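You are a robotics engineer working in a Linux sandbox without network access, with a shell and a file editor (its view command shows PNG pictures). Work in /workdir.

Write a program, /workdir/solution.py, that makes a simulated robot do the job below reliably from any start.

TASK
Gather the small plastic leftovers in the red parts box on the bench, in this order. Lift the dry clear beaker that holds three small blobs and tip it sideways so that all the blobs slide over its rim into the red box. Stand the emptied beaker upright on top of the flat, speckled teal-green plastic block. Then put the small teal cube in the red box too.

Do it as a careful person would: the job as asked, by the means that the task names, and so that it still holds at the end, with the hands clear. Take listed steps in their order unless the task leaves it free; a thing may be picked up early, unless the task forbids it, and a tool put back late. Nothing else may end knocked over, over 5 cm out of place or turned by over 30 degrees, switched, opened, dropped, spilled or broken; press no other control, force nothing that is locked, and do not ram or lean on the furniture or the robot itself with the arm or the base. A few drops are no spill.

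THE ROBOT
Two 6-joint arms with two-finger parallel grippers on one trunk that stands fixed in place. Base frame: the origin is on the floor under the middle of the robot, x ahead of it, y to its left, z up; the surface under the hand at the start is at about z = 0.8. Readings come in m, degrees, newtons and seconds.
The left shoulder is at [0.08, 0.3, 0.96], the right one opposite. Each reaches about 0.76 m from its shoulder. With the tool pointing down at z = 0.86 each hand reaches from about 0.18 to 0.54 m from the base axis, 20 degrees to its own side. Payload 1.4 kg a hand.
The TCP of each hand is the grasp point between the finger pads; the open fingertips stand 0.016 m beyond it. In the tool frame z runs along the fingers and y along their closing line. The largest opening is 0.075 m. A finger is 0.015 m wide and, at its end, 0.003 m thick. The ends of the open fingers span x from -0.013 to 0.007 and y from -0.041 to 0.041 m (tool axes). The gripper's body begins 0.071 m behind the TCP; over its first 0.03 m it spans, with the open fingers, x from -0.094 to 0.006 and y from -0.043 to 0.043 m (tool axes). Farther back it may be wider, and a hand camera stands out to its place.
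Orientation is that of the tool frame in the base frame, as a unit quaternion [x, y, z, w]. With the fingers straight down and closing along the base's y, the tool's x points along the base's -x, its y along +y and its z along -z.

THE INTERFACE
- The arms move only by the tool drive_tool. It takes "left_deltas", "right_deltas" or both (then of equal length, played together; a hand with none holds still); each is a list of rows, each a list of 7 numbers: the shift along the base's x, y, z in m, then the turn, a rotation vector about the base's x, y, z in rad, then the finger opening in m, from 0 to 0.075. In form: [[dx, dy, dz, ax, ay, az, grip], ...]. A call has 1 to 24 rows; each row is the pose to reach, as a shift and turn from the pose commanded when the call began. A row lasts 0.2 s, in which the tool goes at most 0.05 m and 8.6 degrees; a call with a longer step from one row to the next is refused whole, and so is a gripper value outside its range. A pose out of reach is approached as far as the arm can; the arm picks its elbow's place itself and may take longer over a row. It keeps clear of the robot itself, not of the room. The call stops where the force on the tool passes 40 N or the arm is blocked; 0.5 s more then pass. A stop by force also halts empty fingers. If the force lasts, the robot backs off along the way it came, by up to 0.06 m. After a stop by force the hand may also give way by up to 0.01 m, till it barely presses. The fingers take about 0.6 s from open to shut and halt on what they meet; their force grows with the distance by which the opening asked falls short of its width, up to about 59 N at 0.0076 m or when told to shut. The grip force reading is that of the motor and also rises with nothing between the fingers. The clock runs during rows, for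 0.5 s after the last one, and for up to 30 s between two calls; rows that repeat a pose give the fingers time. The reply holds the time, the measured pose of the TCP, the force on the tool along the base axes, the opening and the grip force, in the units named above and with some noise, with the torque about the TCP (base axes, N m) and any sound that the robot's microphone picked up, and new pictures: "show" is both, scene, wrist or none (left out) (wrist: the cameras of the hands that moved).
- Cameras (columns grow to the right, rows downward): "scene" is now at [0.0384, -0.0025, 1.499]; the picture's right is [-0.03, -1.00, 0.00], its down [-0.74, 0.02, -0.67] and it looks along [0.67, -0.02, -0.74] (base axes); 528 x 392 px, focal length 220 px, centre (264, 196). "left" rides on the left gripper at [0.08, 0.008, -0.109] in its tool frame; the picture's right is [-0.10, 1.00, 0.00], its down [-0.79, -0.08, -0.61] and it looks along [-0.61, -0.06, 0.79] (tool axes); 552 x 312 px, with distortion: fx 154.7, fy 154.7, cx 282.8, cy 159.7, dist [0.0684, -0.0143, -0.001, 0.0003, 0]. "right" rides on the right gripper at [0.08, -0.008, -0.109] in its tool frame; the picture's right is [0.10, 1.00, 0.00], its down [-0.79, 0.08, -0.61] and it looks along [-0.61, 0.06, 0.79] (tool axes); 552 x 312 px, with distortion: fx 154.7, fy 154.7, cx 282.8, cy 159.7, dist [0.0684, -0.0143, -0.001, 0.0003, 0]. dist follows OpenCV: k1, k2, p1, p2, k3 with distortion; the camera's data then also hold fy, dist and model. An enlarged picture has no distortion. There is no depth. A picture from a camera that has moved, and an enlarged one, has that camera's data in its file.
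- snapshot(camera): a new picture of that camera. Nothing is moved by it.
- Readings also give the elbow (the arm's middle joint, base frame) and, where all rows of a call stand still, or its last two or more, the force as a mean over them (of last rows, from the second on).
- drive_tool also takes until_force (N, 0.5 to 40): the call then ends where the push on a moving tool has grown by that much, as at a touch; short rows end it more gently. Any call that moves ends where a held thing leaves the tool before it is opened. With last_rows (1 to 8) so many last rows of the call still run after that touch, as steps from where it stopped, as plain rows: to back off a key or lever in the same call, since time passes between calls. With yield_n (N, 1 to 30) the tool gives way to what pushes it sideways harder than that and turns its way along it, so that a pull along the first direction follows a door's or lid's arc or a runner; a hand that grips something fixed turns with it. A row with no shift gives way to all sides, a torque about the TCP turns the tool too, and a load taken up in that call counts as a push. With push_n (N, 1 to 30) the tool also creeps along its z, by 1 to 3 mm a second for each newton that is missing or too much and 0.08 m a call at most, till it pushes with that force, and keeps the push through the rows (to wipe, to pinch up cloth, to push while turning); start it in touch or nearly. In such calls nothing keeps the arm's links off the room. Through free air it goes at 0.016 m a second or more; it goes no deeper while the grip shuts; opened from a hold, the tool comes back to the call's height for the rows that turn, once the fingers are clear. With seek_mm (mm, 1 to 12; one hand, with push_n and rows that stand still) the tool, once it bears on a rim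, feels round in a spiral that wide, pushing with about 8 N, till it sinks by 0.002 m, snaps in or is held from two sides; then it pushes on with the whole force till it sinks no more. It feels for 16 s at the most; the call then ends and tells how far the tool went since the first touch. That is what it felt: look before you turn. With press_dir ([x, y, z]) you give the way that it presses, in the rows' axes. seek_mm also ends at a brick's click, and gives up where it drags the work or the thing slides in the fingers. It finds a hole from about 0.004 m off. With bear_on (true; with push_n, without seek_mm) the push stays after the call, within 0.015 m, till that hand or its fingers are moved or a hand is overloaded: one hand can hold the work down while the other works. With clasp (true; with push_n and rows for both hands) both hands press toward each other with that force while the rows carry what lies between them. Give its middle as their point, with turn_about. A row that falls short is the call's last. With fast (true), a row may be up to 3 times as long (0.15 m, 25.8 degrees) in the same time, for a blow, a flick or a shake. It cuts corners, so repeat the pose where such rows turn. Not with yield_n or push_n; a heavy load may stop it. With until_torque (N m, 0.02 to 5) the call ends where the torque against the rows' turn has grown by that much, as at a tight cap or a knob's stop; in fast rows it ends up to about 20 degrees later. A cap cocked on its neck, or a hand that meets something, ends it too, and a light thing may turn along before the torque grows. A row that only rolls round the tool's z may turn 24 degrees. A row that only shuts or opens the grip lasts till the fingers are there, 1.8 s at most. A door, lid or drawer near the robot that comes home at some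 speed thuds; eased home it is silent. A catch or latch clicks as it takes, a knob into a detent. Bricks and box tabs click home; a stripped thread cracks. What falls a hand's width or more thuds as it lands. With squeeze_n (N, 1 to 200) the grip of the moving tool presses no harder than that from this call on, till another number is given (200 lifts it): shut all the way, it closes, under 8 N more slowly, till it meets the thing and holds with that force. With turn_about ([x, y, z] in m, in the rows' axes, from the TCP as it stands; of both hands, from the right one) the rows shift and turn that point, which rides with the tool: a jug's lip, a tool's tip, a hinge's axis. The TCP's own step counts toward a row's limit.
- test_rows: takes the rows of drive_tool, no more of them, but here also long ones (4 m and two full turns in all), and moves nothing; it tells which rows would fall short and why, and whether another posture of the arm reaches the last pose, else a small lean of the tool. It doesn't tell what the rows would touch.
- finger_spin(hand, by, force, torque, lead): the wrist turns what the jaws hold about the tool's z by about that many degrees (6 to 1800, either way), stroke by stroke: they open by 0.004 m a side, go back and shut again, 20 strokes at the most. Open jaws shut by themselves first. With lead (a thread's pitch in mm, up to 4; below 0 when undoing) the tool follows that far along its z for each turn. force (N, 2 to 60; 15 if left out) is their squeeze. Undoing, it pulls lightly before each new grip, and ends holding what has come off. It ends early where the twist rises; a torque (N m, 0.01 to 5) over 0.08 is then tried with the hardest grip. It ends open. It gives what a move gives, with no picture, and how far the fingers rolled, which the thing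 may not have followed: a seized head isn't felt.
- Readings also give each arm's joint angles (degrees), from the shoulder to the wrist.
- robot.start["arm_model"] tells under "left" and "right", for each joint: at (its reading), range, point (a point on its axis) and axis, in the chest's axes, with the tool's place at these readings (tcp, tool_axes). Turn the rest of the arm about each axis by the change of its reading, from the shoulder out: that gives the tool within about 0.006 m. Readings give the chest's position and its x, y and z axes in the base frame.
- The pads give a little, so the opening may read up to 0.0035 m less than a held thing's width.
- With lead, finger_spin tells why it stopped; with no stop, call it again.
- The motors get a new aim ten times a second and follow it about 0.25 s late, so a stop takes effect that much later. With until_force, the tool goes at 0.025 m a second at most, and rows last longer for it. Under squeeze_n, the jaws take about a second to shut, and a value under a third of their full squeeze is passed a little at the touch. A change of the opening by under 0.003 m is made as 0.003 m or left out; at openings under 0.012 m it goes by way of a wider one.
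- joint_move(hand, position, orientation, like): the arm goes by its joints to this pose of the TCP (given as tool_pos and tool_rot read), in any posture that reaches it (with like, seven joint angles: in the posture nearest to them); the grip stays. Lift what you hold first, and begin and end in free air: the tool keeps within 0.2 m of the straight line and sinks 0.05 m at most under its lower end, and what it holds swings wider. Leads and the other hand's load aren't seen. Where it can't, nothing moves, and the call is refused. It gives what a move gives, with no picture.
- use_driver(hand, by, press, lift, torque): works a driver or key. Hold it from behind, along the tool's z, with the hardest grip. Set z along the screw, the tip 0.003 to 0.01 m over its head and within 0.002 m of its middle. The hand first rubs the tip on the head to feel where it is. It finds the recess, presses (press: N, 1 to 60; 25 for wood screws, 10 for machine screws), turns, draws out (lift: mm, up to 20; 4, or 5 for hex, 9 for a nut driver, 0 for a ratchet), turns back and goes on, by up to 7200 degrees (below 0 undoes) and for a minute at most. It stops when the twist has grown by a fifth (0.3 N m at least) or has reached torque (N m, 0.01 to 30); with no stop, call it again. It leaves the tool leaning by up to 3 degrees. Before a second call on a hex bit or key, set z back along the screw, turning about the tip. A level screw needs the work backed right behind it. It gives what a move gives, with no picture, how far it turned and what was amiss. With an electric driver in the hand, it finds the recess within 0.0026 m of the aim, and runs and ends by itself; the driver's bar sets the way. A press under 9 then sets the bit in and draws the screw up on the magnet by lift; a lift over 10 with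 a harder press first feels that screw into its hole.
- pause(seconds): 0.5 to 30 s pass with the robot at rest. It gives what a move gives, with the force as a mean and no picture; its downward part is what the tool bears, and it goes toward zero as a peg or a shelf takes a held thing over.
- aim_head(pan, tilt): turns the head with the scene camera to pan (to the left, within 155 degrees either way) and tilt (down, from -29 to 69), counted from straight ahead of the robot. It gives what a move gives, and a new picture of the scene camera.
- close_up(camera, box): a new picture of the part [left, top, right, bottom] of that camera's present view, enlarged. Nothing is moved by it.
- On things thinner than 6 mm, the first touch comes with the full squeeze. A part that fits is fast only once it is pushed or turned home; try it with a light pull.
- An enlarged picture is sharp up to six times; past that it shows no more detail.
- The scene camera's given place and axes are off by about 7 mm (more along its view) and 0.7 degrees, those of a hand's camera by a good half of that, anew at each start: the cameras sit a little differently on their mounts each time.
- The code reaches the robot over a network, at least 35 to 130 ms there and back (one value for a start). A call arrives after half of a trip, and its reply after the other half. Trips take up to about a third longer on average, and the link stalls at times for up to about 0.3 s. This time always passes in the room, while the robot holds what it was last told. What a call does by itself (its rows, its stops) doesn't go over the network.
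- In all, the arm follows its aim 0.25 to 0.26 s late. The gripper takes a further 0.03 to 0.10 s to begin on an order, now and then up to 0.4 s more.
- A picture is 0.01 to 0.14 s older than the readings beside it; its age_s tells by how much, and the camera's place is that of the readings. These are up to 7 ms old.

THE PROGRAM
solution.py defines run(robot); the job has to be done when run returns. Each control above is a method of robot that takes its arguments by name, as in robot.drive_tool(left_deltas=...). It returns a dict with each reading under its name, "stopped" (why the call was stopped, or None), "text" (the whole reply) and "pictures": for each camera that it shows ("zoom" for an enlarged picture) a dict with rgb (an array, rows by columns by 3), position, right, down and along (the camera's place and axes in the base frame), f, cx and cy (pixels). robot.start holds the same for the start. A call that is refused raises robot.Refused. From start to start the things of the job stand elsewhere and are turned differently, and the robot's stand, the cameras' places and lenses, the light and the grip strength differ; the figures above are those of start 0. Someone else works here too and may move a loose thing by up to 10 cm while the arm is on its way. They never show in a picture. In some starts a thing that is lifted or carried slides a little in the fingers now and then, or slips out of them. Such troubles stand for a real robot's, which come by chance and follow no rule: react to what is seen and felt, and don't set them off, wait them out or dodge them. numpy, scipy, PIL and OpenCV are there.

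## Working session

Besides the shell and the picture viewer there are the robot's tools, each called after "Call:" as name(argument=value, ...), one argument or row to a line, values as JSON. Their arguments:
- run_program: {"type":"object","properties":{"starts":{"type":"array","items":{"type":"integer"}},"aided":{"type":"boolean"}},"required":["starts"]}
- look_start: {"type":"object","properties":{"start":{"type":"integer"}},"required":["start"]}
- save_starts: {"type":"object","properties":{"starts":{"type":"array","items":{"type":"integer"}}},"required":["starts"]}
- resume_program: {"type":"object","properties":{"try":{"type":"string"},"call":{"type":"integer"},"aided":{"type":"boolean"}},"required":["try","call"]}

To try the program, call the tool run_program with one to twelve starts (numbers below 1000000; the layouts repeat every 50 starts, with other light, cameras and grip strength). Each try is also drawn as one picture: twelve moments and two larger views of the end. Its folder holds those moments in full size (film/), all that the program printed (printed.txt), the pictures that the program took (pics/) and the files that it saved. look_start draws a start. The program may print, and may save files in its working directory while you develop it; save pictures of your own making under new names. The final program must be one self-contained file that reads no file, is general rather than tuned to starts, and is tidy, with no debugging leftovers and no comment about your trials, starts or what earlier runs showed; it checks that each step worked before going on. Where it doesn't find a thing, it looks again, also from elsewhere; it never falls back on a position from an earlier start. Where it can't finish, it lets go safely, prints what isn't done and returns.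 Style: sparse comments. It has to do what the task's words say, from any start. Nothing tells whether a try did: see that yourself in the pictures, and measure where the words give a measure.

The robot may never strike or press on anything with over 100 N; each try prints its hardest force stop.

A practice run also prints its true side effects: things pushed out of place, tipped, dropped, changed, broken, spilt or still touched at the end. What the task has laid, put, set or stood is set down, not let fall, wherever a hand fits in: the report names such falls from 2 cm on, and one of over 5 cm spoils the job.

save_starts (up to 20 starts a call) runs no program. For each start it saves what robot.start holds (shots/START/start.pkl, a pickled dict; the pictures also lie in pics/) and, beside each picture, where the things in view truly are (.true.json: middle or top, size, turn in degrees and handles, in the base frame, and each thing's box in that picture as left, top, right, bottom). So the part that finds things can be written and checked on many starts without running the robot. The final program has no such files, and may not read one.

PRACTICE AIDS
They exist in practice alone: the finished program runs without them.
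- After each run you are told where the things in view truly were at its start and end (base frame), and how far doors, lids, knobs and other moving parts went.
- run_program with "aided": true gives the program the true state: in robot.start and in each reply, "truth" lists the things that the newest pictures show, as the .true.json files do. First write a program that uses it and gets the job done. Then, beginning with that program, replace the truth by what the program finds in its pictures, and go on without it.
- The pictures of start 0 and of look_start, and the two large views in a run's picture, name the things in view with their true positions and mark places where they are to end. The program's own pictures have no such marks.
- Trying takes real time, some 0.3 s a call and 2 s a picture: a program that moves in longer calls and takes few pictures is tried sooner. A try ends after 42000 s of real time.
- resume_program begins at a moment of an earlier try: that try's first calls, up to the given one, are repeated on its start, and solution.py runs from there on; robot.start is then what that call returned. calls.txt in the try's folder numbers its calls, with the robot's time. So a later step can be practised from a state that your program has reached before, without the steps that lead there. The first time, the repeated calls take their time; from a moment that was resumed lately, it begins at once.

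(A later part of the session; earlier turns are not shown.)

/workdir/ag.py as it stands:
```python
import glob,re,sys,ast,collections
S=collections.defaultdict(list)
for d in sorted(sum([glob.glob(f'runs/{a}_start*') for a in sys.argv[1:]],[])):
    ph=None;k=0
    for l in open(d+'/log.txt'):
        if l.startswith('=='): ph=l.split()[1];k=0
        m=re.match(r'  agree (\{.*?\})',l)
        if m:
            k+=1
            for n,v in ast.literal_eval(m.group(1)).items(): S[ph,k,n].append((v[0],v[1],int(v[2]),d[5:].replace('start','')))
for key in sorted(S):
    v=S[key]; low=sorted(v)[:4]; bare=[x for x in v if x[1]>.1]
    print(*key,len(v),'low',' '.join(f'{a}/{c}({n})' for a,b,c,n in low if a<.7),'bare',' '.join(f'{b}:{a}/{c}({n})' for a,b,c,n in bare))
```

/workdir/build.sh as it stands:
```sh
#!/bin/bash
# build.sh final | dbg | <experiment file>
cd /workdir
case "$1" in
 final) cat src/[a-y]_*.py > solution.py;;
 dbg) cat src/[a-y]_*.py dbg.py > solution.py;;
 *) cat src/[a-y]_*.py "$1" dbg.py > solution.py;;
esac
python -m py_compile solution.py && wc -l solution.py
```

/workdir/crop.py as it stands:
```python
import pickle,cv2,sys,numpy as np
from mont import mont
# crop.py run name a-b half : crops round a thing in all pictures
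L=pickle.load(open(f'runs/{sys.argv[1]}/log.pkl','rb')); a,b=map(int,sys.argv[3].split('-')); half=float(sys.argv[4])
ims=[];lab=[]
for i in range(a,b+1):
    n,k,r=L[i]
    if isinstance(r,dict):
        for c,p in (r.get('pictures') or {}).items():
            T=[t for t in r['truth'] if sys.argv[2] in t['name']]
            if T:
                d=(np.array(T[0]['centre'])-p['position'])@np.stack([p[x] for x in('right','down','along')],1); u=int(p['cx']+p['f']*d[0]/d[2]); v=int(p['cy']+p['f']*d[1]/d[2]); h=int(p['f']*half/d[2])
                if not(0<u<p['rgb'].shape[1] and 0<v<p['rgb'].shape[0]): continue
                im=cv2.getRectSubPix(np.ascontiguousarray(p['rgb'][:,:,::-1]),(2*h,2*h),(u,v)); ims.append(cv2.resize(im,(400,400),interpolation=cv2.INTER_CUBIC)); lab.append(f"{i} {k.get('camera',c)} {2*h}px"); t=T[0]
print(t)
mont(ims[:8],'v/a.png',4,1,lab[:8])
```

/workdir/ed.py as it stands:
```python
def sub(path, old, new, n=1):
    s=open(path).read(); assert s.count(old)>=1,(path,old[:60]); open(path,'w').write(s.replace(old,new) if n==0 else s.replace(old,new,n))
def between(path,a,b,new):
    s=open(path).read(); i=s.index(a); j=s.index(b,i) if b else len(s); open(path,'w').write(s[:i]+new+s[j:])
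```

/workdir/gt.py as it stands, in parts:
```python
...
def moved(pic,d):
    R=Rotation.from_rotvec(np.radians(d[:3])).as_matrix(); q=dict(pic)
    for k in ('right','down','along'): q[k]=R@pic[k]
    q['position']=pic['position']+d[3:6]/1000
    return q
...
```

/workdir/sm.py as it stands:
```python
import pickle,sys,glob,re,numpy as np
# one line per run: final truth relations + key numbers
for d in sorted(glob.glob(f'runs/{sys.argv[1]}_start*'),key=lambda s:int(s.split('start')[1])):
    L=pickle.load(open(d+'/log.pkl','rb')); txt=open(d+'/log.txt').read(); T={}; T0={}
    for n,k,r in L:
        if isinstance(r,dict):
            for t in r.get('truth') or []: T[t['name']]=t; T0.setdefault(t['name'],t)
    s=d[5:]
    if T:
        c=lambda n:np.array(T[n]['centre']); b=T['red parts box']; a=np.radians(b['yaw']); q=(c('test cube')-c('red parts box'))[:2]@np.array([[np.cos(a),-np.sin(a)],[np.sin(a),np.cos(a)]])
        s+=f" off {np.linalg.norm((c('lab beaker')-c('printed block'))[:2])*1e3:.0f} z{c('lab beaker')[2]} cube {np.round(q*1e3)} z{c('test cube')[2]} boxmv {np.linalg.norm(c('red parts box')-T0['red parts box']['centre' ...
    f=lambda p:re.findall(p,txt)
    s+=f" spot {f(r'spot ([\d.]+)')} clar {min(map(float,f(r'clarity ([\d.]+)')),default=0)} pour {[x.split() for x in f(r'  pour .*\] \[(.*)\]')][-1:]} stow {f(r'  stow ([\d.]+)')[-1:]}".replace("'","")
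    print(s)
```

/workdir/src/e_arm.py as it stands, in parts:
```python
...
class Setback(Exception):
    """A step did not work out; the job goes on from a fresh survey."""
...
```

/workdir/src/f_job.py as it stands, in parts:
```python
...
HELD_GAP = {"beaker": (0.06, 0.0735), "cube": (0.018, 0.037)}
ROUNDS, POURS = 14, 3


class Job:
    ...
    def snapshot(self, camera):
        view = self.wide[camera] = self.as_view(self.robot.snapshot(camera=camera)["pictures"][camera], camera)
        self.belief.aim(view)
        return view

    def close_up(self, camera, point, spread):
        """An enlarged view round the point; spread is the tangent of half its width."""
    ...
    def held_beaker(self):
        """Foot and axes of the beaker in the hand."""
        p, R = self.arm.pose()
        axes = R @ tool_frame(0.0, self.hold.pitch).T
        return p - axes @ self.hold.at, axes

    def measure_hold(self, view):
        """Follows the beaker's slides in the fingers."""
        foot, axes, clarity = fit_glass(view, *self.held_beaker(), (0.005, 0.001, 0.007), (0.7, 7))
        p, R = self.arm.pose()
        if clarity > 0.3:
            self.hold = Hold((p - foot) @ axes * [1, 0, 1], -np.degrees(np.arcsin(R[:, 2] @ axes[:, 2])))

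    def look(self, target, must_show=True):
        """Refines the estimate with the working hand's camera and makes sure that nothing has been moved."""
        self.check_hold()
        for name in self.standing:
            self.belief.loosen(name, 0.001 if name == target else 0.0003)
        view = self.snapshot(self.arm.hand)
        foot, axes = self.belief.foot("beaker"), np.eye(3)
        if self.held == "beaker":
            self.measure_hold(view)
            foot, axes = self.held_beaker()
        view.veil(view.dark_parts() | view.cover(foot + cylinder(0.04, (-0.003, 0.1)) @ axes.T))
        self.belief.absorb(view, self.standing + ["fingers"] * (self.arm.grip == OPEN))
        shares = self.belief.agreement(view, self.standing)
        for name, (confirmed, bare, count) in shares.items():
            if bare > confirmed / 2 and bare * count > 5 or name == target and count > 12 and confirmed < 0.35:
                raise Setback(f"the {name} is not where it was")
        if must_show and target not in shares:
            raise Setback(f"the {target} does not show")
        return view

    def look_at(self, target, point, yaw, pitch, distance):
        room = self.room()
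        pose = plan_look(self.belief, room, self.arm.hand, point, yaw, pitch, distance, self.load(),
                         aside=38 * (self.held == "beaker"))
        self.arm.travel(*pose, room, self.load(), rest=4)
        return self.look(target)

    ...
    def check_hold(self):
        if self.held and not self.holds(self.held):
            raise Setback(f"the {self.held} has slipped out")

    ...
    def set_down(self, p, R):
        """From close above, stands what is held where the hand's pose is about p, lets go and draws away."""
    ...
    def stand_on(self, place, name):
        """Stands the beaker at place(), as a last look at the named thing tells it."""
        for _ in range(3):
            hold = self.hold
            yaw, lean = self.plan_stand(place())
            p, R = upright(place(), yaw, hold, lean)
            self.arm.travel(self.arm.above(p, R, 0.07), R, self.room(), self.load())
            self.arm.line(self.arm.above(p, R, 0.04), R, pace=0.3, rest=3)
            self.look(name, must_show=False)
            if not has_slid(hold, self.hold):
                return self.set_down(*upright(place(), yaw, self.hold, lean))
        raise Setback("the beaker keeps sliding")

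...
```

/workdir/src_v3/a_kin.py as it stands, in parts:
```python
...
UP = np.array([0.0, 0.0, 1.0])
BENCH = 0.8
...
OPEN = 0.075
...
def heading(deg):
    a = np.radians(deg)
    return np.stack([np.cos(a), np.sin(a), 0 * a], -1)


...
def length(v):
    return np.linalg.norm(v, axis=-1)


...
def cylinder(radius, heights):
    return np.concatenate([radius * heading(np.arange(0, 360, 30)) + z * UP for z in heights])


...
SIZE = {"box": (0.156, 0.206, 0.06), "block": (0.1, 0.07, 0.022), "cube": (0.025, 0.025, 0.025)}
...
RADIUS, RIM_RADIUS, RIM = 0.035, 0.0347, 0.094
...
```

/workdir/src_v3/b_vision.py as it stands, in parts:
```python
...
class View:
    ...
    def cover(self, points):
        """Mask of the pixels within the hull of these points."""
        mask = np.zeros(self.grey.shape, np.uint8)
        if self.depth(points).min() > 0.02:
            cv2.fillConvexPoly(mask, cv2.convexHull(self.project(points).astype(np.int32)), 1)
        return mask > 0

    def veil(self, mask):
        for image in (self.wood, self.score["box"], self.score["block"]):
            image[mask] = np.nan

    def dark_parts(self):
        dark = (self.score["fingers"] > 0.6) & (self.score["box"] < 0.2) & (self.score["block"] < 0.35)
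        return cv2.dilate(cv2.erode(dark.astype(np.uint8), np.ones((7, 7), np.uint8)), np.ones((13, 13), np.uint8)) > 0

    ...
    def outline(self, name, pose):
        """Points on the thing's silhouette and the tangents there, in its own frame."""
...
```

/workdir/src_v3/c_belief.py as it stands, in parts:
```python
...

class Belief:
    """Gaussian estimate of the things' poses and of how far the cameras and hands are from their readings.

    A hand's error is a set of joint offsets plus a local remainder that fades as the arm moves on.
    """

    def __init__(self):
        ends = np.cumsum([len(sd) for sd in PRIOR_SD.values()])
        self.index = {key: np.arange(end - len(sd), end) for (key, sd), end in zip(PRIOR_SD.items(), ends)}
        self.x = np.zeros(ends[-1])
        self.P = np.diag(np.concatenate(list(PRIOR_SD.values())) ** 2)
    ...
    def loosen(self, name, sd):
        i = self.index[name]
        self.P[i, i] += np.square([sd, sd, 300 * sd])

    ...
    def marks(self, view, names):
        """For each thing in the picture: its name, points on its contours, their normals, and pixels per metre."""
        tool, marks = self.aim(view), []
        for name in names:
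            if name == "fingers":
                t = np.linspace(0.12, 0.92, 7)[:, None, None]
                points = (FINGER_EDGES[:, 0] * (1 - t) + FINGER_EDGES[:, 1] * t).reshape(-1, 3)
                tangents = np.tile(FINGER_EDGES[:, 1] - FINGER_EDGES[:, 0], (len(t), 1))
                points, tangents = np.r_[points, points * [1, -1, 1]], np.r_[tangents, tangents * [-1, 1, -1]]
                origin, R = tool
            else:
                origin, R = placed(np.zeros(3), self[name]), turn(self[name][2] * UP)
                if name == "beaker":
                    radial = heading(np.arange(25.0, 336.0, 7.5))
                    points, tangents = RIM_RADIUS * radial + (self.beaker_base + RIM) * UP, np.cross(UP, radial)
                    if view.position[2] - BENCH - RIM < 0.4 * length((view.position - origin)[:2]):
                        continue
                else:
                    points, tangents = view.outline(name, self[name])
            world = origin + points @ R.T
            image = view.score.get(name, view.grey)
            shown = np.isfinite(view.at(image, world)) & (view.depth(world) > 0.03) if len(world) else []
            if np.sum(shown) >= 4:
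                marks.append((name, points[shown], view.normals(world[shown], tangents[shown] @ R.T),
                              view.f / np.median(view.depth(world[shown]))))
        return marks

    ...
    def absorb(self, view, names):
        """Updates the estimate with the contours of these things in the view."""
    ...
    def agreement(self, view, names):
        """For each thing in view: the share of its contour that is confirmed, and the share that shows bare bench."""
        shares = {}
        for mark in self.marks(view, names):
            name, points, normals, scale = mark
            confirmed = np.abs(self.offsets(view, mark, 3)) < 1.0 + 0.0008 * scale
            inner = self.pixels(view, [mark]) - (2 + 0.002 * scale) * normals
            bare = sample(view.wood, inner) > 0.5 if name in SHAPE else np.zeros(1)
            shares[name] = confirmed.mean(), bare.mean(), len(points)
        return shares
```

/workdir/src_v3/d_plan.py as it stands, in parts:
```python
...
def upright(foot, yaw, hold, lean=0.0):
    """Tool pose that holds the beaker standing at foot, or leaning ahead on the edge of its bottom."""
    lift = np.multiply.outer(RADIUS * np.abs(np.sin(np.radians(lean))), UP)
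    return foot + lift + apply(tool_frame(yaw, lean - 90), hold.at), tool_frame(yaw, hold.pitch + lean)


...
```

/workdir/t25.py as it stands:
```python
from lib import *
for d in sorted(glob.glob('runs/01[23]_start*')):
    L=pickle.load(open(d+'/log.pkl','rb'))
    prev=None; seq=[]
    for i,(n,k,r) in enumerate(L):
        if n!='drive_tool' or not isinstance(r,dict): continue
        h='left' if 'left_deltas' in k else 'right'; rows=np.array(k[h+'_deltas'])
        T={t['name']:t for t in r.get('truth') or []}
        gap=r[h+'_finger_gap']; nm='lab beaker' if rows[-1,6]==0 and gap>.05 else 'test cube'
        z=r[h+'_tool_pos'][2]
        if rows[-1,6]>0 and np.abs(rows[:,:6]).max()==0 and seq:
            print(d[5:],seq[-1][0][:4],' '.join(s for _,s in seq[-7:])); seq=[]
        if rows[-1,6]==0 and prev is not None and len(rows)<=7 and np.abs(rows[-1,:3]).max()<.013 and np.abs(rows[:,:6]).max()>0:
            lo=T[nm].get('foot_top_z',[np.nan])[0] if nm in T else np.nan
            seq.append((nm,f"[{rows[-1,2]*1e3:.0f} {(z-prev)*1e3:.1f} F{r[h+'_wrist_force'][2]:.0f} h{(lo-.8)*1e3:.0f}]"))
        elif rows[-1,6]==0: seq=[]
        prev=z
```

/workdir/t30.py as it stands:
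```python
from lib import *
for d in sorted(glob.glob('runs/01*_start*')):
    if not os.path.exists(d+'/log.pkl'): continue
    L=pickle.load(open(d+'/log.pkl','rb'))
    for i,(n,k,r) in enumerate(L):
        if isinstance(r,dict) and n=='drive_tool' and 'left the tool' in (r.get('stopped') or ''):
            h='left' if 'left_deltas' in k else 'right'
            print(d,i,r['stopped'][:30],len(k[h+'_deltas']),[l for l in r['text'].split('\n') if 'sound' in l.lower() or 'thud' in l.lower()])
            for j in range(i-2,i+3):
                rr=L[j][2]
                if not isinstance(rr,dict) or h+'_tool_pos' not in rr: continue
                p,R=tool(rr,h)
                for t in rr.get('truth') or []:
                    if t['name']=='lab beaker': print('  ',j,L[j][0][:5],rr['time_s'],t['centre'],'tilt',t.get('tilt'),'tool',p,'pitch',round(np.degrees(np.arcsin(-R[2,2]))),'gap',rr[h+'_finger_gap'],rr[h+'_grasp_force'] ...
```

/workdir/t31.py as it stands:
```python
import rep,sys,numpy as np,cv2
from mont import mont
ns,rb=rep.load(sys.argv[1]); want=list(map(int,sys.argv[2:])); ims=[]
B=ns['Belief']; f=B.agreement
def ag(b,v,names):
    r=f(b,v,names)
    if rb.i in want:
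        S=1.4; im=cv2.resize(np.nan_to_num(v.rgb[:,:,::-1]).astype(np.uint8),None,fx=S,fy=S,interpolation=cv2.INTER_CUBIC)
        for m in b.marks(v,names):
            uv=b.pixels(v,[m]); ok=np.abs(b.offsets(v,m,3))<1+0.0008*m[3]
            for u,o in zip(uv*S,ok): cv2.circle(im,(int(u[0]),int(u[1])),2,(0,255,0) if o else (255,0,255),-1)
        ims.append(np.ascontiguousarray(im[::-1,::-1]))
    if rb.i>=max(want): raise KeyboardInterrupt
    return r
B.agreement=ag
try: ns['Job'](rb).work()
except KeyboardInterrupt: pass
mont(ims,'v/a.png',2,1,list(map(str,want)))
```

```bash
cd /workdir && python - <<'E'
from ed import *
sub('src/c_belief.py','''                    if view.position[2] - BENCH - RIM < 0.4 * length((view.position - origin)[:2]):
                        continue
                else:
                    points, tangents = view.outline(name, self[name])
''','''                    lowest_eye = self.beaker_base + RIM + 0.4 * length((view.position - origin)[:2])
                else:
                    points, tangents = view.outline(name, self[name])
                    lowest_eye = SIZE[name][2] + 0.025
                if view.position[2] < BENCH + lowest_eye:
                    continue
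''')
between('src/f_job.py','    def look(self','    def look_at(','''    def examine(self, view):
        foot, axes = self.held_beaker() if self.held == "beaker" else (self.belief.foot("beaker"), np.eye(3))
        view.veil(view.dark_parts() | view.cover(foot + cylinder(0.04, (-0.003, 0.1)) @ axes.T))
        self.belief.absorb(view, self.standing + ["fingers"] * (self.arm.grip == OPEN))
        return self.belief.agreement(view, self.standing)

    def look(self, target, must_show=True):
        """Refines the estimate with the working hand's camera and makes sure that nothing has been moved."""
        self.check_hold()
        for name in self.standing:
            self.belief.loosen(name, 0.001 if name == target else 0.0003)
        view = self.snapshot(self.arm.hand)
        if self.held == "beaker":
            self.measure_hold(view)
        shares = self.examine(view)
        if target in shares and shares[target].confirmed < 0.6:
            shares.update(self.examine(self.close_up(self.arm.hand, self.belief.foot(target) + 0.04 * UP, 0.8)))
        for name, (confirmed, bare, count) in shares.items():
            if bare > confirmed / 2 and bare * count > 5 or name == target and count > 12 and confirmed < 0.3:
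                raise Setback(f"the {name} is not where it was")
        if must_show and target not in shares:
            raise Setback(f"the {target} does not show")
        return view

''')
sub('src/c_belief.py','shares[name] = confirmed.mean(), bare.mean(), len(points)','shares[name] = Shares(confirmed.mean(), bare.mean(), len(points))')
sub('src/c_belief.py','''

class Belief:''','''Shares = namedtuple("Shares", "confirmed bare count")


class Belief:''')
E
sed -n 1,16p src/c_belief.py; sed -i 's/^    if .start31. not in d: out+=sags/    out+=sags/; s/^out=np.array(out).*//' t27.py; export OMP_NUM_THREADS=1 OPENBLAS_NUM_THREADS=1; mv runs/014_start32 runs/x014_start32; python t27.py 014 | sed 's/\.\([0-9]\)[0-9]*/.\1/g'; mv runs/x014_start32 runs/014_start32; sed -i 's/01\[23\]_start/014_start/' t25.py; python t25.py
```

```text
# ---------------------------------------------------------------- estimation

JOINT_SD = [0.7, 1.7, 1.7, 2.7, 1.7, 2.7]
MOUNT_SD = [0.35] * 3 + [0.003] * 3
LOCAL_SD = [0.3] * 3 + [0.002] * 3
FOUND_SD = [0.02, 0.02, 10.0]
PRIOR_SD = {"scene": [0.5] * 3 + [0.006] * 3, "blur": [0.4], **{name: FOUND_SD for name in THINGS},
            **{f"{hand} {part}": sd for hand in SIDE
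               for part, sd in (("joints", JOINT_SD), ("mount", MOUNT_SD), ("local", LOCAL_SD))}}
Shares = namedtuple("Shares", "confirmed bare count")


class Belief:
    """Gaussian estimate of the things' poses and of how far the cameras and hands are from their readings.
014_start0 belief blk-true [6.1 6.2] belief bk-blk [3.8 1.0] true before [3.2 2.3 ] tilt 1 after [3.2 2.3 ] hold [ 0.1  0.     63.7] 30
014_start14 belief blk-true [1.5 4.4] belief bk-blk [ 6.1 -0.2] true before [6.6 1.1] tilt 2 after [8.0 0.9] hold [-1.3  0.     60.2] 31
014_start15 belief blk-true [-1.9  5.0 ] belief bk-blk [ 2.5 -0.0] true before [ 1.4 -0.1] tilt 2 after [ 2.8 -0.2] hold [-2.3 -0.     59.0] 39
014_start16 belief blk-true [0.7 0.1] belief bk-blk [ 2.1 -0.5] true before [ 3.3 -1.2] tilt 0 after [ 3.3 -1.2] hold [-0.0  0.     63.5 ] 29
014_start2 belief blk-true [ 0.4 -0.1] belief bk-blk [-1.1  0.6] true before [1.0 3.4] tilt 1 after [1.6 2.6] hold [ 6.2  0.     63.2] 32
014_start3 belief blk-true [-1.7  2.2] belief bk-blk [ 7.8 -2.1] true before [ 6.1 -1.4] tilt 4 after [11.1 -1.0] hold [-2.0 -0.     59.6] 30
014_start31 belief blk-true [-3.9 15.1] belief bk-blk [ 3.4 -1.4] true before [1.0 1.9] tilt 6 after [11.0  1.5] hold [ 2.7  0.     66.1] 31
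014_start5 belief blk-true [-3.3 13.7] belief bk-blk [ 3.2  -0.7] true before [ 1.1 -1.6] tilt 2 after [ 2.4 -1.9] hold [ 0.1 -0.     61.7] 32
014_start8 belief blk-true [-4.3  7.3] belief bk-blk [ 5.5  -0.9] true before [ 6.3 -1.1] tilt 2 after [ 8.4 -0.5] hold [-0.7  0.     68.1] 38
014_start0 lab  [-8 -2.0 F1 h34] [-4 -5.6 F0 h28] [-4 -3.9 F1 h24] [-4 -2.7 F2 h22] [-4 -0.3 F1 h22] [-4 0.2 F2 h22]
014_start0 test [-6 -5.5 F2 h16] [-4 -4.4 F2 h11] [-4 -4.9 F2 h7] [-4 -3.7 F2 h3] [-4 0.1 F3 h3] [-4 -0.4 F4 h3]
014_start14 lab  [-8 -1.3 F2 h36] [-4 -5.0 F2 h31] [-4 -4.5 F1 h26] [-4 -3.7 F1 h23] [-4 -0.8 F1 h22] [-4 0.2 F2 h21]
014_start14 test [-6 -6.8 F1 h11] [-4 -3.3 F2 h7] [-4 -4.0 F2 h3] [-4 -0.6 F4 h3] [-4 -0.2 F6 h3]
014_start15 lab  [-4 -4.9 F1 h32] [-4 -3.4 F1 h28] [-4 -4.5 F1 h24] [-4 -2.3 F2 h22] [-4 0.5 F3 h21]
014_start15 test [-8 -5.3 F1 h12] [-4 -3.9 F2 h9] [-4 -4.2 F2 h4] [-4 -1.5 F3 h3] [-4 -0.3 F4 h3]
014_start16 lab  [-9 -4.1 F1 h28] [-4 -4.0 F0 h24] [-4 -2.2 F2 h22] [-4 0.0 F2 h22]
014_start16 test [-6 -7.8 F1 h10] [-4 -4.0 F1 h7] [-4 -3.1 F2 h3] [-4 -0.5 F4 h3] [-4 -0.1 F5 h3]
014_start2 lab  [-9 -3.6 F1 h29] [-4 -5.1 F-0 h24] [-4 -2.5 F1 h22] [-4 -0.2 F1 h22]
014_start2 test [-9 -9.4 F1 h5] [-4 -2.5 F2 h3] [-4 -0.1 F4 h3]
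014_start3 lab  [12 3.7 F-3 h32] [-3 0.4 F0 h33] [-9 -3.6 F2 h29] [-4 -4.2 F2 h25] [-4 -3.2 F2 h21] [-4 0.3 F2 h21] [-4 0.4 F3 h21]
014_start3 test [-7 -7.0 F2 h17] [-4 -4.5 F2 h12] [-4 -4.7 F2 h7] [-4 -4.0 F2 h3] [-4 -0.4 F2 h3] [-4 -0.4 F4 h3]
014_start31 lab  [-4 -5.6 F-2 h22] [-4 -2.1 F-2 h20] [-4 -0.4 F-2 h20]
014_start31 test [-4 -4.8 F2 h26] [-4 -3.5 F2 h23] [-4 -3.3 F1 h19] [-4 -4.5 F2 h15] [-4 -2.4 F2 h13] [-4 -0.8 F3 h12] [-4 -0.5 F3 h11]
014_start5 lab  [-6 -6.7 F0 h27] [-4 -4.2 F1 h23] [-4 -1.0 F2 h21] [-4 0.0 F2 h21]
014_start5 test [-7 -8.9 F0 h13] [-4 -1.4 F2 h12] [-4 -4.2 F1 h7] [-4 -2.8 F1 h5] [-4 -1.8 F2 h3] [-4 -0.1 F4 h3]
014_start8 lab  [-9 -1.5 F1 h34] [-4 -6.4 F2 h27] [-4 -3.6 F1 h24] [-4 -2.1 F1 h22] [-4 0.1 F2 h21]
014_start8 test [-10 -10.9 F1 h3] [-4 -0.2 F3 h3] [-4 -0.2 F2 h3]
```

```bash
cd /workdir && python - <<'E'
from ed import *
sub('src/f_job.py','''                return self.set_down(*upright(place(), yaw, self.hold, lean))''','''                return self.set_down(*upright(place() - STRETCH * heading(yaw), yaw, self.hold, lean))''')
sub('src/f_job.py','''ROUNDS, POURS = 14, 3
''','''STRETCH = 0.004  # how far the soft arm slides ahead as it presses down
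ROUNDS, POURS = 14, 3
''')
E
./build.sh dbg
```

```text
1512 solution.py
```

Call:
run_program(
  starts=[17,18,19,20,21,22,23,24,25,26],
  aided=true,
)

```text
start 17: the program ran to its end; ended at 154 s after 85 calls; force stops 0; side effects: none; picture: runs/021_start17/film.png
truly, at the start (base frame, m): lab beaker middle [0.489, 0.065, 0.847], turned -144.0 degrees; red parts box middle [0.584, -0.103, 0.83], turned 180.0 degrees; printed block middle [0.322, 0.115, 0.811], turned -10.0 degrees; test cube middle [0.29, -0.041, 0.812], turned -102.0 degrees; laptop lid middle [0.454, -0.436, 0.813], turned to -0.0 degrees (shut 0.0, open 125.0); laptop middle [0.454, -0.436, 0.805], turned -90.0 degrees; sponge middle [0.56, 0.18, 0.816]; used print sheet middle [0.618, 0.375, 0.801], turned -90.0 degrees; printed bracket middle [0.604, -0.163, 0.821], turned -130.0 degrees; cable comb middle [0.564, -0.103, 0.811], turned -155.0 degrees; printed bracket middle [0.604, -0.043, 0.821], turned 180.0 degrees; printed pot middle [0.655, 0.54, 0.822], turned -90.0 degrees; glue stick middle [0.76, 0.2, 0.848], turned -90.0 degrees; beaker of water middle [0.8, 0.285, 0.847], turned -90.0 degrees; printed gear middle [0.728, 0.535, 0.81], turned -90.0 degrees; sanding block middle [0.56, 0.715, 0.815], turned 0.0 degrees
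truly, at the end (base frame, m): lab beaker middle [0.324, 0.119, 0.869], turned -111.0 degrees; red parts box middle [0.584, -0.103, 0.83], turned -180.0 degrees; printed block middle [0.322, 0.115, 0.811], turned -10.0 degrees; test cube middle [0.578, -0.144, 0.818], turned 155.0 degrees; laptop lid middle [0.454, -0.436, 0.813], turned to -0.0 degrees (shut 0.0, open 125.0); laptop middle [0.454, -0.436, 0.805], turned -90.0 degrees; used print sheet middle [0.618, 0.375, 0.801], turned -90.0 degrees; sponge middle [0.56, 0.18, 0.816]; printed pot middle [0.655, 0.54, 0.822], turned -90.0 degrees
truly, parts that move: laptop lid turns from 0 (shut) to 125 (open) degrees: -0 at the start, -0 to -0 on the way, -0 at the end; pliers handle turns from 0 (shut) to 28 (open) degrees: 0 at the start, 0 to 0 on the way, 0 at the end

start 18: the program ran to its end; ended at 146 s after 83 calls; force stops 0; side effects: none; picture: runs/021_start18/film.png
truly, at the start (base frame, m): lab beaker middle [0.653, -0.02, 0.847], turned 5.0 degrees; red parts box middle [0.643, -0.21, 0.83], turned -179.0 degrees; printed block middle [0.489, 0.156, 0.811], turned -100.0 degrees; test cube middle [0.341, -0.174, 0.812], turned 35.0 degrees; laptop lid middle [0.504, -0.486, 0.813], turned to -0.0 degrees (shut 0.0, open 125.0); laptop middle [0.504, -0.486, 0.805], turned -90.0 degrees; cable comb middle [0.623, -0.21, 0.811], turned -154.0 degrees; sponge middle [0.61, 0.13, 0.816]; printed bracket middle [0.664, -0.27, 0.821], turned -129.0 degrees; used print sheet middle [0.668, 0.325, 0.801], turned -90.0 degrees; printed bracket middle [0.662, -0.15, 0.821], turned -179.0 degrees; printed pot middle [0.705, 0.49, 0.822], turned -90.0 degrees; sanding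 block middle [0.61, 0.665, 0.815], turned 0.0 degrees; printed gear middle [0.778, 0.485, 0.81], turned -90.0 degrees; glue stick middle [0.81, 0.15, 0.848], turned -90.0 degrees
truly, at the end (base frame, m): lab beaker middle [0.495, 0.157, 0.869], turned 31.0 degrees; red parts box middle [0.643, -0.21, 0.83], turned -179.0 degrees; printed block middle [0.489, 0.156, 0.811], turned -100.0 degrees; test cube middle [0.695, -0.201, 0.815], turned 7.0 degrees; laptop lid middle [0.504, -0.486, 0.813], turned to -0.0 degrees (shut 0.0, open 125.0); laptop middle [0.504, -0.486, 0.805], turned -90.0 degrees; cable comb middle [0.624, -0.211, 0.811], turned -154.0 degrees
truly, parts that move: laptop lid turns from 0 (shut) to 125 (open) degrees: -0 at the start, -0 to -0 on the way, -0 at the end; pliers handle turns from 0 (shut) to 28 (open) degrees: 0 at the start, 0 to 0 on the way, 0 at the end

start 19: the program ran to its end; ended at 142 s after 83 calls; force stops 0; side effects: none; picture: runs/021_start19/film.png
truly, at the start (base frame, m): lab beaker middle [0.581, -0.019, 0.847], turned -162.0 degrees; red parts box middle [0.606, -0.19, 0.83], turned 99.0 degrees; printed block middle [0.458, 0.162, 0.811], turned 102.0 degrees; test cube middle [0.455, -0.197, 0.812], turned -86.0 degrees; printed bracket middle [0.55, -0.219, 0.821], turned 149.0 degrees; laptop lid middle [0.554, -0.486, 0.813], turned to -0.0 degrees (shut 0.0, open 125.0); laptop middle [0.554, -0.486, 0.805], turned -90.0 degrees; cable comb middle [0.603, -0.17, 0.811], turned 124.0 degrees; printed bracket middle [0.668, -0.201, 0.821], turned 99.0 degrees; sponge middle [0.66, 0.13, 0.816]; used print sheet middle [0.718, 0.325, 0.801], turned -90.0 degrees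; printed pot middle [0.755, 0.49, 0.822], turned -90.0 degrees
truly, at the end (base frame, m): lab beaker middle [0.46, 0.162, 0.869], turned -141.0 degrees; red parts box middle [0.606, -0.19, 0.83], turned 99.0 degrees; printed block middle [0.458, 0.162, 0.811], turned 102.0 degrees; test cube middle [0.565, -0.172, 0.815], turned -63.0 degrees; laptop lid middle [0.554, -0.486, 0.813], turned to -0.0 degrees (shut 0.0, open 125.0); laptop middle [0.554, -0.486, 0.805], turned -90.0 degrees; printed bracket middle [0.55, -0.219, 0.821], turned 149.0 degrees; cable comb middle [0.603, -0.17, 0.811], turned 124.0 degrees
truly, parts that move: laptop lid turns from 0 (shut) to 125 (open) degrees: -0 at the start, -0 to -0 on the way, -0 at the end; pliers handle turns from 0 (shut) to 28 (open) degrees: 0 at the start, 0 to 0 on the way, 0 at the end

start 20: the program ran to its end; ended at 149 s after 85 calls; force stops 0; side effects: none; picture: runs/021_start20/film.png
truly, at the start (base frame, m): lab beaker middle [0.556, 0.109, 0.847], turned 28.0 degrees; red parts box middle [0.595, -0.077, 0.83], turned -88.0 degrees; printed block middle [0.425, 0.118, 0.811], turned -178.0 degrees; test cube middle [0.465, -0.064, 0.812], turned -14.0 degrees; laptop lid middle [0.604, -0.336, 0.813], turned to -0.0 degrees (shut 0.0, open 125.0); laptop middle [0.604, -0.336, 0.805], turned -90.0 degrees; printed bracket middle [0.534, -0.059, 0.821], turned -88.0 degrees; cable comb middle [0.596, -0.097, 0.811], turned -63.0 degrees; sponge middle [0.71, 0.28, 0.816]; printed bracket middle [0.654, -0.055, 0.821], turned -38.0 degrees; used print sheet middle [0.768, 0.475, 0.801], turned -90.0 degrees
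truly, at the end (base frame, m): lab beaker middle [0.424, 0.116, 0.869], turned 36.0 degrees; red parts box middle [0.596, -0.077, 0.83], turned -88.0 degrees; purge blob middle [0.605, -0.018, 0.809], turned 149.0 degrees; printed block middle [0.425, 0.118, 0.811], turned -178.0 degrees; test cube middle [0.55, -0.107, 0.815], turned -6.0 degrees; laptop lid middle [0.604, -0.336, 0.813], turned to -0.0 degrees (shut 0.0, open 125.0); laptop middle [0.604, -0.336, 0.805], turned -90.0 degrees
truly, parts that move: laptop lid turns from 0 (shut) to 125 (open) degrees: -0 at the start, -0 to -0 on the way, -0 at the end; pliers handle turns from 0 (shut) to 28 (open) degrees: 0 at the start, 0 to 0 on the way, 0 at the end

start 21: the program ran to its end; ended at 199 s after 116 calls; force stops 0; side effects: none; picture: runs/021_start21/film.png
truly, at the start (base frame, m): lab beaker middle [0.649, 0.078, 0.847], turned -137.0 degrees; red parts box middle [0.541, -0.132, 0.83], turned 172.0 degrees; printed block middle [0.441, 0.061, 0.811], turned -77.0 degrees; test cube middle [0.362, -0.154, 0.812], turned 76.0 degrees; laptop lid middle [0.504, -0.436, 0.813], turned to -0.0 degrees (shut 0.0, open 125.0); laptop middle [0.504, -0.436, 0.805], turned -90.0 degrees; printed bracket middle [0.552, -0.194, 0.821], turned -138.0 degrees; cable comb middle [0.521, -0.129, 0.811], turned -163.0 degrees; sponge middle [0.61, 0.18, 0.816]; used print sheet middle [0.668, 0.375, 0.801], turned -90.0 degrees; printed bracket middle [0.569, -0.075, 0.821], turned 172.0 degrees; printed pot middle [0.705, 0.54, 0.822], turned -90.0 degrees; glue stick middle [0.81, 0.2, 0.848], turned -90.0 degrees
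truly, at the end (base frame, m): lab beaker middle [0.442, 0.061, 0.869], turned -120.0 degrees; red parts box middle [0.542, -0.132, 0.83], turned 172.0 degrees; printed block middle [0.441, 0.061, 0.811], turned -77.0 degrees; test cube middle [0.58, -0.136, 0.815], turned 79.0 degrees; laptop lid middle [0.504, -0.436, 0.813], turned to -0.0 degrees (shut 0.0, open 125.0); laptop middle [0.504, -0.436, 0.805], turned -90.0 degrees; printed bracket middle [0.553, -0.194, 0.821], turned -138.0 degrees; cable comb middle [0.522, -0.129, 0.811], turned -163.0 degrees; used print sheet middle [0.668, 0.375, 0.801], turned -90.0 degrees
truly, parts that move: laptop lid turns from 0 (shut) to 125 (open) degrees: -0 at the start, -0 to -0 on the way, -0 at the end; pliers handle turns from 0 (shut) to 28 (open) degrees: 0 at the start, 0 to 0 on the way, 0 at the end
Setback: the right arm did not finish its move (stopped in row 8 (right hand): the held thing left the tool; the commanded pose is now the measured one)

start 22: the program ran to its end; ended at 160 s after 90 calls; force stops 0; side effects: none; picture: runs/021_start22/film.png
truly, at the start (base frame, m): lab beaker middle [0.476, 0.061, 0.847], turned -150.0 degrees; red parts box middle [0.675, -0.149, 0.83], turned -8.0 degrees; printed block middle [0.416, 0.176, 0.811], turned -166.0 degrees; test cube middle [0.469, -0.021, 0.812], turned -9.0 degrees; laptop lid middle [0.504, -0.436, 0.813], turned to -0.0 degrees (shut 0.0, open 125.0); laptop middle [0.504, -0.436, 0.805], turned -90.0 degrees; sponge middle [0.61, 0.18, 0.816]; printed bracket middle [0.647, -0.206, 0.821], turned -8.0 degrees; used print sheet middle [0.668, 0.375, 0.801], turned -90.0 degrees; printed bracket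 middle [0.663, -0.087, 0.821], turned 42.0 degrees; cable comb middle [0.695, -0.152, 0.811], turned 17.0 degrees; printed pot middle [0.705, 0.54, 0.822], turned -90.0 degrees; glue stick middle [0.81, 0.2, 0.848], turned -90.0 degrees
truly, at the end (base frame, m): lab beaker middle [0.415, 0.174, 0.869], turned -142.0 degrees; red parts box middle [0.676, -0.149, 0.83], turned -7.0 degrees; printed block middle [0.416, 0.176, 0.811], turned -166.0 degrees; test cube middle [0.711, -0.194, 0.815], turned -2.0 degrees; laptop lid middle [0.504, -0.436, 0.813], turned to -0.0 degrees (shut 0.0, open 125.0); laptop middle [0.504, -0.436, 0.805], turned -90.0 degrees; used print sheet middle [0.668, 0.375, 0.801], turned -90.0 degrees
truly, parts that move: laptop lid turns from 0 (shut) to 125 (open) degrees: -0 at the start, -0 to -0 on the way, -0 at the end; pliers handle turns from 0 (shut) to 28 (open) degrees: 0 at the start, 0 to 0 on the way, 0 at the end

start 23: the program ran to its end; ended at 170 s after 99 calls; force stops 0; side effects: none; picture: runs/021_start23/film.png
truly, at the start (base frame, m): lab beaker middle [0.535, -0.076, 0.847], turned 21.0 degrees; red parts box middle [0.461, -0.239, 0.83], turned 87.0 degrees; printed block middle [0.399, 0.041, 0.811], turned -107.0 degrees; test cube middle [0.293, -0.056, 0.812], turned 174.0 degrees; printed bracket middle [0.4, -0.256, 0.821], turned 137.0 degrees; cable comb middle [0.462, -0.219, 0.811], turned 112.0 degrees; printed bracket middle [0.52, -0.262, 0.821], turned 87.0 degrees; laptop lid middle [0.454, -0.486, 0.813], turned to -0.0 degrees (shut 0.0, open 125.0); laptop middle [0.454, -0.486, 0.805], turned -90.0 degrees; used print sheet middle [0.618, 0.325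, 0.801], turned -90.0 degrees; sponge middle [0.56, 0.13, 0.816]; printed pot middle [0.655, 0.49, 0.822], turned -90.0 degrees; printed gear middle [0.728, 0.485, 0.81], turned -90.0 degrees; glue stick middle [0.76, 0.15, 0.848], turned -90.0 degrees; sanding block middle [0.56, 0.665, 0.815], turned 0.0 degrees; beaker of water middle [0.8, 0.235, 0.847], turned -90.0 degrees
truly, at the end (base frame, m): lab beaker middle [0.397, 0.04, 0.869], turned 57.0 degrees; red parts box middle [0.461, -0.239, 0.83], turned 87.0 degrees; printed block middle [0.399, 0.041, 0.811], turned -107.0 degrees; test cube middle [0.456, -0.276, 0.815], turned 158.0 degrees; laptop lid middle [0.454, -0.486, 0.813], turned to -0.0 degrees (shut 0.0, open 125.0); laptop middle [0.454, -0.486, 0.805], turned -90.0 degrees; printed bracket middle [0.4, -0.256, 0.821], turned 137.0 degrees; printed bracket middle [0.52, -0.262, 0.821], turned 87.0 degrees; cable comb middle [0.461, -0.219, 0.811], turned 114.0 degrees; used print sheet middle [0.618, 0.325, 0.801], turned -90.0 degrees; printed pot middle [0.655, 0.49, 0.822], turned -90.0 degrees; sanding block middle [0.56, 0.665, 0.815], turned 0.0 degrees
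truly, parts that move: laptop lid turns from 0 (shut) to 125 (open) degrees: -0 at the start, -0 to -0 on the way, -0 at the end; pliers handle turns from 0 (shut) to 28 (open) degrees: 0 at the start, 0 to 0 on the way, 0 at the end
Setback: the cube is not where it was

start 24: the program ran to its end; ended at 181 s after 102 calls; force stops 0; side effects: none; picture: runs/021_start24/film.png
truly, at the start (base frame, m): lab beaker middle [0.656, 0.003, 0.847], turned 176.0 degrees; red parts box middle [0.543, -0.16, 0.83], turned -84.0 degrees; printed block middle [0.416, 0.247, 0.811], turned 28.0 degrees; test cube middle [0.326, 0.025, 0.812], turned -100.0 degrees; laptop lid middle [0.504, -0.436, 0.813], turned to -0.0 degrees (shut 0.0, open 125.0); laptop middle [0.504, -0.436, 0.805], turned -90.0 degrees; printed bracket middle [0.481, -0.146, 0.821], turned -84.0 degrees; cable comb middle [0.545, -0.18, 0.811], turned -59.0 degrees; sponge middle [0.61, 0.18, 0.816]; printed bracket middle [0.601, -0.134, 0.821], turned -34.0 degrees; used print sheet middle [0.668, 0.375, 0.801], turned -90.0 degrees; printed pot middle [0.705, 0.54, 0.822], turned -90.0 degrees; glue stick middle [0.81, 0.2, 0.848], turned -90.0 degrees
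truly, at the end (base frame, m): lab beaker middle [0.414, 0.248, 0.869], turned -135.0 degrees; red parts box middle [0.543, -0.16, 0.83], turned -84.0 degrees; purge blob middle [0.569, -0.105, 0.805], turned -78.0 degrees; purge blob middle [0.506, -0.158, 0.809], turned -76.0 degrees; purge blob middle [0.566, -0.155, 0.805], turned 128.0 degrees; printed block middle [0.416, 0.247, 0.811], turned 28.0 degrees; test cube middle [0.529, -0.132, 0.815], turned 1.0 degrees; laptop lid middle [0.504, -0.436, 0.813], turned to -0.0 degrees (shut 0.0, open 125.0); laptop middle [0.504, -0.436, 0.805], turned -90.0 degrees; printed bracket middle [0.481, -0.146, 0.821], turned -84.0 degrees; cable comb middle [0.544, -0.181, 0.811], turned -57.0 degrees
truly, parts that move: laptop lid turns from 0 (shut) to 125 (open) degrees: -0 at the start, -0 to -0 on the way, -0 at the end; pliers handle turns from 0 (shut) to 28 (open) degrees: 0 at the start, 0 to 0 on the way, 0 at the end
Setback: the cube is not where it was

start 25: the program ran to its end; ended at 152 s after 86 calls; force stops 0; side effects: none; picture: runs/021_start25/film.png
truly, at the start (base frame, m): lab beaker middle [0.634, 0.062, 0.847], turned 68.0 degrees; red parts box middle [0.646, -0.155, 0.83], turned 1.0 degrees; printed block middle [0.357, 0.23, 0.811], turned 108.0 degrees; test cube middle [0.511, -0.133, 0.812], turned -89.0 degrees; laptop lid middle [0.504, -0.436, 0.813], turned to -0.0 degrees (shut 0.0, open 125.0); laptop middle [0.504, -0.436, 0.805], turned -90.0 degrees; printed bracket middle [0.627, -0.215, 0.821], turned 1.0 degrees; sponge middle [0.61, 0.18, 0.816]; used print sheet middle [0.668, 0.375, 0.801], turned -90.0 degrees; printed bracket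 middle [0.625, -0.095, 0.821], turned 51.0 degrees; cable comb middle [0.666, -0.155, 0.811], turned 26.0 degrees; printed pot middle [0.705, 0.54, 0.822], turned -90.0 degrees; glue stick middle [0.81, 0.2, 0.848], turned -90.0 degrees
truly, at the end (base frame, m): lab beaker middle [0.355, 0.225, 0.869], turned 97.0 degrees; red parts box middle [0.647, -0.155, 0.83], turned 1.0 degrees; printed block middle [0.357, 0.23, 0.811], turned 108.0 degrees; test cube middle [0.678, -0.102, 0.815], turned -76.0 degrees; laptop lid middle [0.504, -0.436, 0.813], turned to -0.0 degrees (shut 0.0, open 125.0); laptop middle [0.504, -0.436, 0.805], turned -90.0 degrees; printed bracket middle [0.628, -0.215, 0.821], turned 1.0 degrees; used print sheet middle [0.668, 0.375, 0.801], turned -90.0 degrees
truly, parts that move: laptop lid turns from 0 (shut) to 125 (open) degrees: -0 at the start, -0 to -0 on the way, -0 at the end; pliers handle turns from 0 (shut) to 28 (open) degrees: 0 at the start, 0 to 0 on the way, 0 at the end

start 26: the program ran to its end; ended at 158 s after 87 calls; force stops 0; side effects: none; picture: runs/021_start26/film.png
truly, at the start (base frame, m): lab beaker middle [0.574, 0.064, 0.847], turned 124.0 degrees; red parts box middle [0.596, -0.111, 0.83], turned -94.0 degrees; printed block middle [0.362, 0.046, 0.811], turned -62.0 degrees; test cube middle [0.384, -0.095, 0.812], turned 145.0 degrees; laptop lid middle [0.454, -0.436, 0.813], turned to -0.0 degrees (shut 0.0, open 125.0); laptop middle [0.454, -0.436, 0.805], turned -90.0 degrees; sponge middle [0.56, 0.18, 0.816]; used print sheet middle [0.618, 0.375, 0.801], turned -90.0 degrees; cable comb middle [0.595, -0.131, 0.811], turned -69.0 degrees; printed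 bracket middle [0.538, -0.087, 0.821], turned -94.0 degrees; printed bracket middle [0.657, -0.095, 0.821], turned -44.0 degrees; printed pot middle [0.655, 0.54, 0.822], turned -90.0 degrees; glue stick middle [0.76, 0.2, 0.848], turned -90.0 degrees; beaker of water middle [0.8, 0.285, 0.847], turned -90.0 degrees; printed gear middle [0.728, 0.535, 0.81], turned -90.0 degrees
truly, at the end (base frame, m): lab beaker middle [0.367, 0.049, 0.869], turned 179.0 degrees; red parts box middle [0.597, -0.111, 0.83], turned -94.0 degrees; purge blob middle [0.56, -0.067, 0.805], turned 177.0 degrees; printed block middle [0.362, 0.046, 0.811], turned -62.0 degrees; test cube middle [0.609, -0.067, 0.815], turned 154.0 degrees; laptop lid middle [0.454, -0.436, 0.813], turned to -0.0 degrees (shut 0.0, open 125.0); laptop middle [0.454, -0.436, 0.805], turned -90.0 degrees; used print sheet middle [0.618, 0.375, 0.801], turned -90.0 degrees; sponge middle [0.56, 0.18, 0.816]; printed pot middle [0.655, 0.54, 0.822], turned -90.0 degrees
truly, parts that move: laptop lid turns from 0 (shut) to 125 (open) degrees: -0 at the start, -0 to -0 on the way, -0 at the end; pliers handle turns from 0 (shut) to 28 (open) degrees: 0 at the start, 0 to 0 on the way, 0 at the end
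```

```bash
cd /workdir; python sm.py 021; sed -i "s#runs/01\*_start\*#runs/'+sys.argv[1]+'_start*#; s/if t\['name'\]=='lab beaker'/if t['name']==('lab beaker' if L[i-1][2].get(h+'_finger_gap',1)>.05 else 'test cube')/" t30.py; python t30.py 021
```

```text
021_start17 off 4 z0.869 cube [ 6. 41.] z0.818 boxmv 0 spot [0.08] clar 0.59 pour [[-20., -40., 130.]] stow [2.9]
021_start18 off 6 z0.869 cube [-52.  -8.] z0.815 boxmv 0 spot [0.0] clar 0.54 pour [[48., 40., 130.]] stow [3.0]
021_start19 off 2 z0.869 cube [24. 38.] z0.815 boxmv 0 spot [0.04] clar 0.59 pour [[81., 20., 130.]] stow [2.1]
021_start20 off 2 z0.869 cube [ 28. -47.] z0.815 boxmv 1 spot [0.0] clar 0.47 pour [[62., 40., 130.]] stow [3.4]
021_start21 off 1 z0.869 cube [-38.  -1.] z0.815 boxmv 1 spot [0.08] clar 0.51 pour [[-41., -30., 130.]] stow [2.2]
021_start22 off 2 z0.869 cube [ 40. -40.] z0.815 boxmv 1 spot [0.04] clar 0.45 pour [[-17., -50., 120.]] stow [4.9]
021_start23 off 2 z0.869 cube [-37.   3.] z0.815 boxmv 0 spot [0.09] clar 0.64 pour [[80., 20., 130.]] stow [1.7]
021_start24 off 2 z0.869 cube [-29. -11.] z0.815 boxmv 0 spot [0.11] clar 0.65 pour [[76., 30., 130.]] stow [1.7]
021_start25 off 5 z0.869 cube [32. 52.] z0.815 boxmv 1 spot [0.07] clar 0.49 pour [[54., 40., 130.]] stow [3.2]
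021_start26 off 6 z0.869 cube [-45.   9.] z0.815 boxmv 1 spot [0.0] clar 0.58 pour [[59., 40., 130.]] stow [1.2]
runs/021_start21 26 stopped in row 8 (right hand): 8 []
   24 drive 42.6 [0.649, 0.078, 0.847] tilt 0 tool [0.6491 0.0768 0.865 ] pitch 31 gap 0.0749 0.0
   25 drive 44.5 [0.649, 0.078, 0.848] tilt 0 tool [0.6493 0.077  0.8644] pitch 31 gap 0.0689 28.5
   26 drive 46.9 [0.629, 0.067, 0.847] tilt 0 tool [0.6296 0.0648 0.9495] pitch 31 gap 0.0446 0.0
   27 pause 48.5 [0.629, 0.067, 0.847] tilt 0 tool [0.6298 0.0643 0.9494] pitch 31 gap 0.0026 0.1
   28 drive 49.6 [0.629, 0.067, 0.847] tilt 0 tool [0.6211 0.0588 0.9767] pitch 31 gap 0.0 45.6
```

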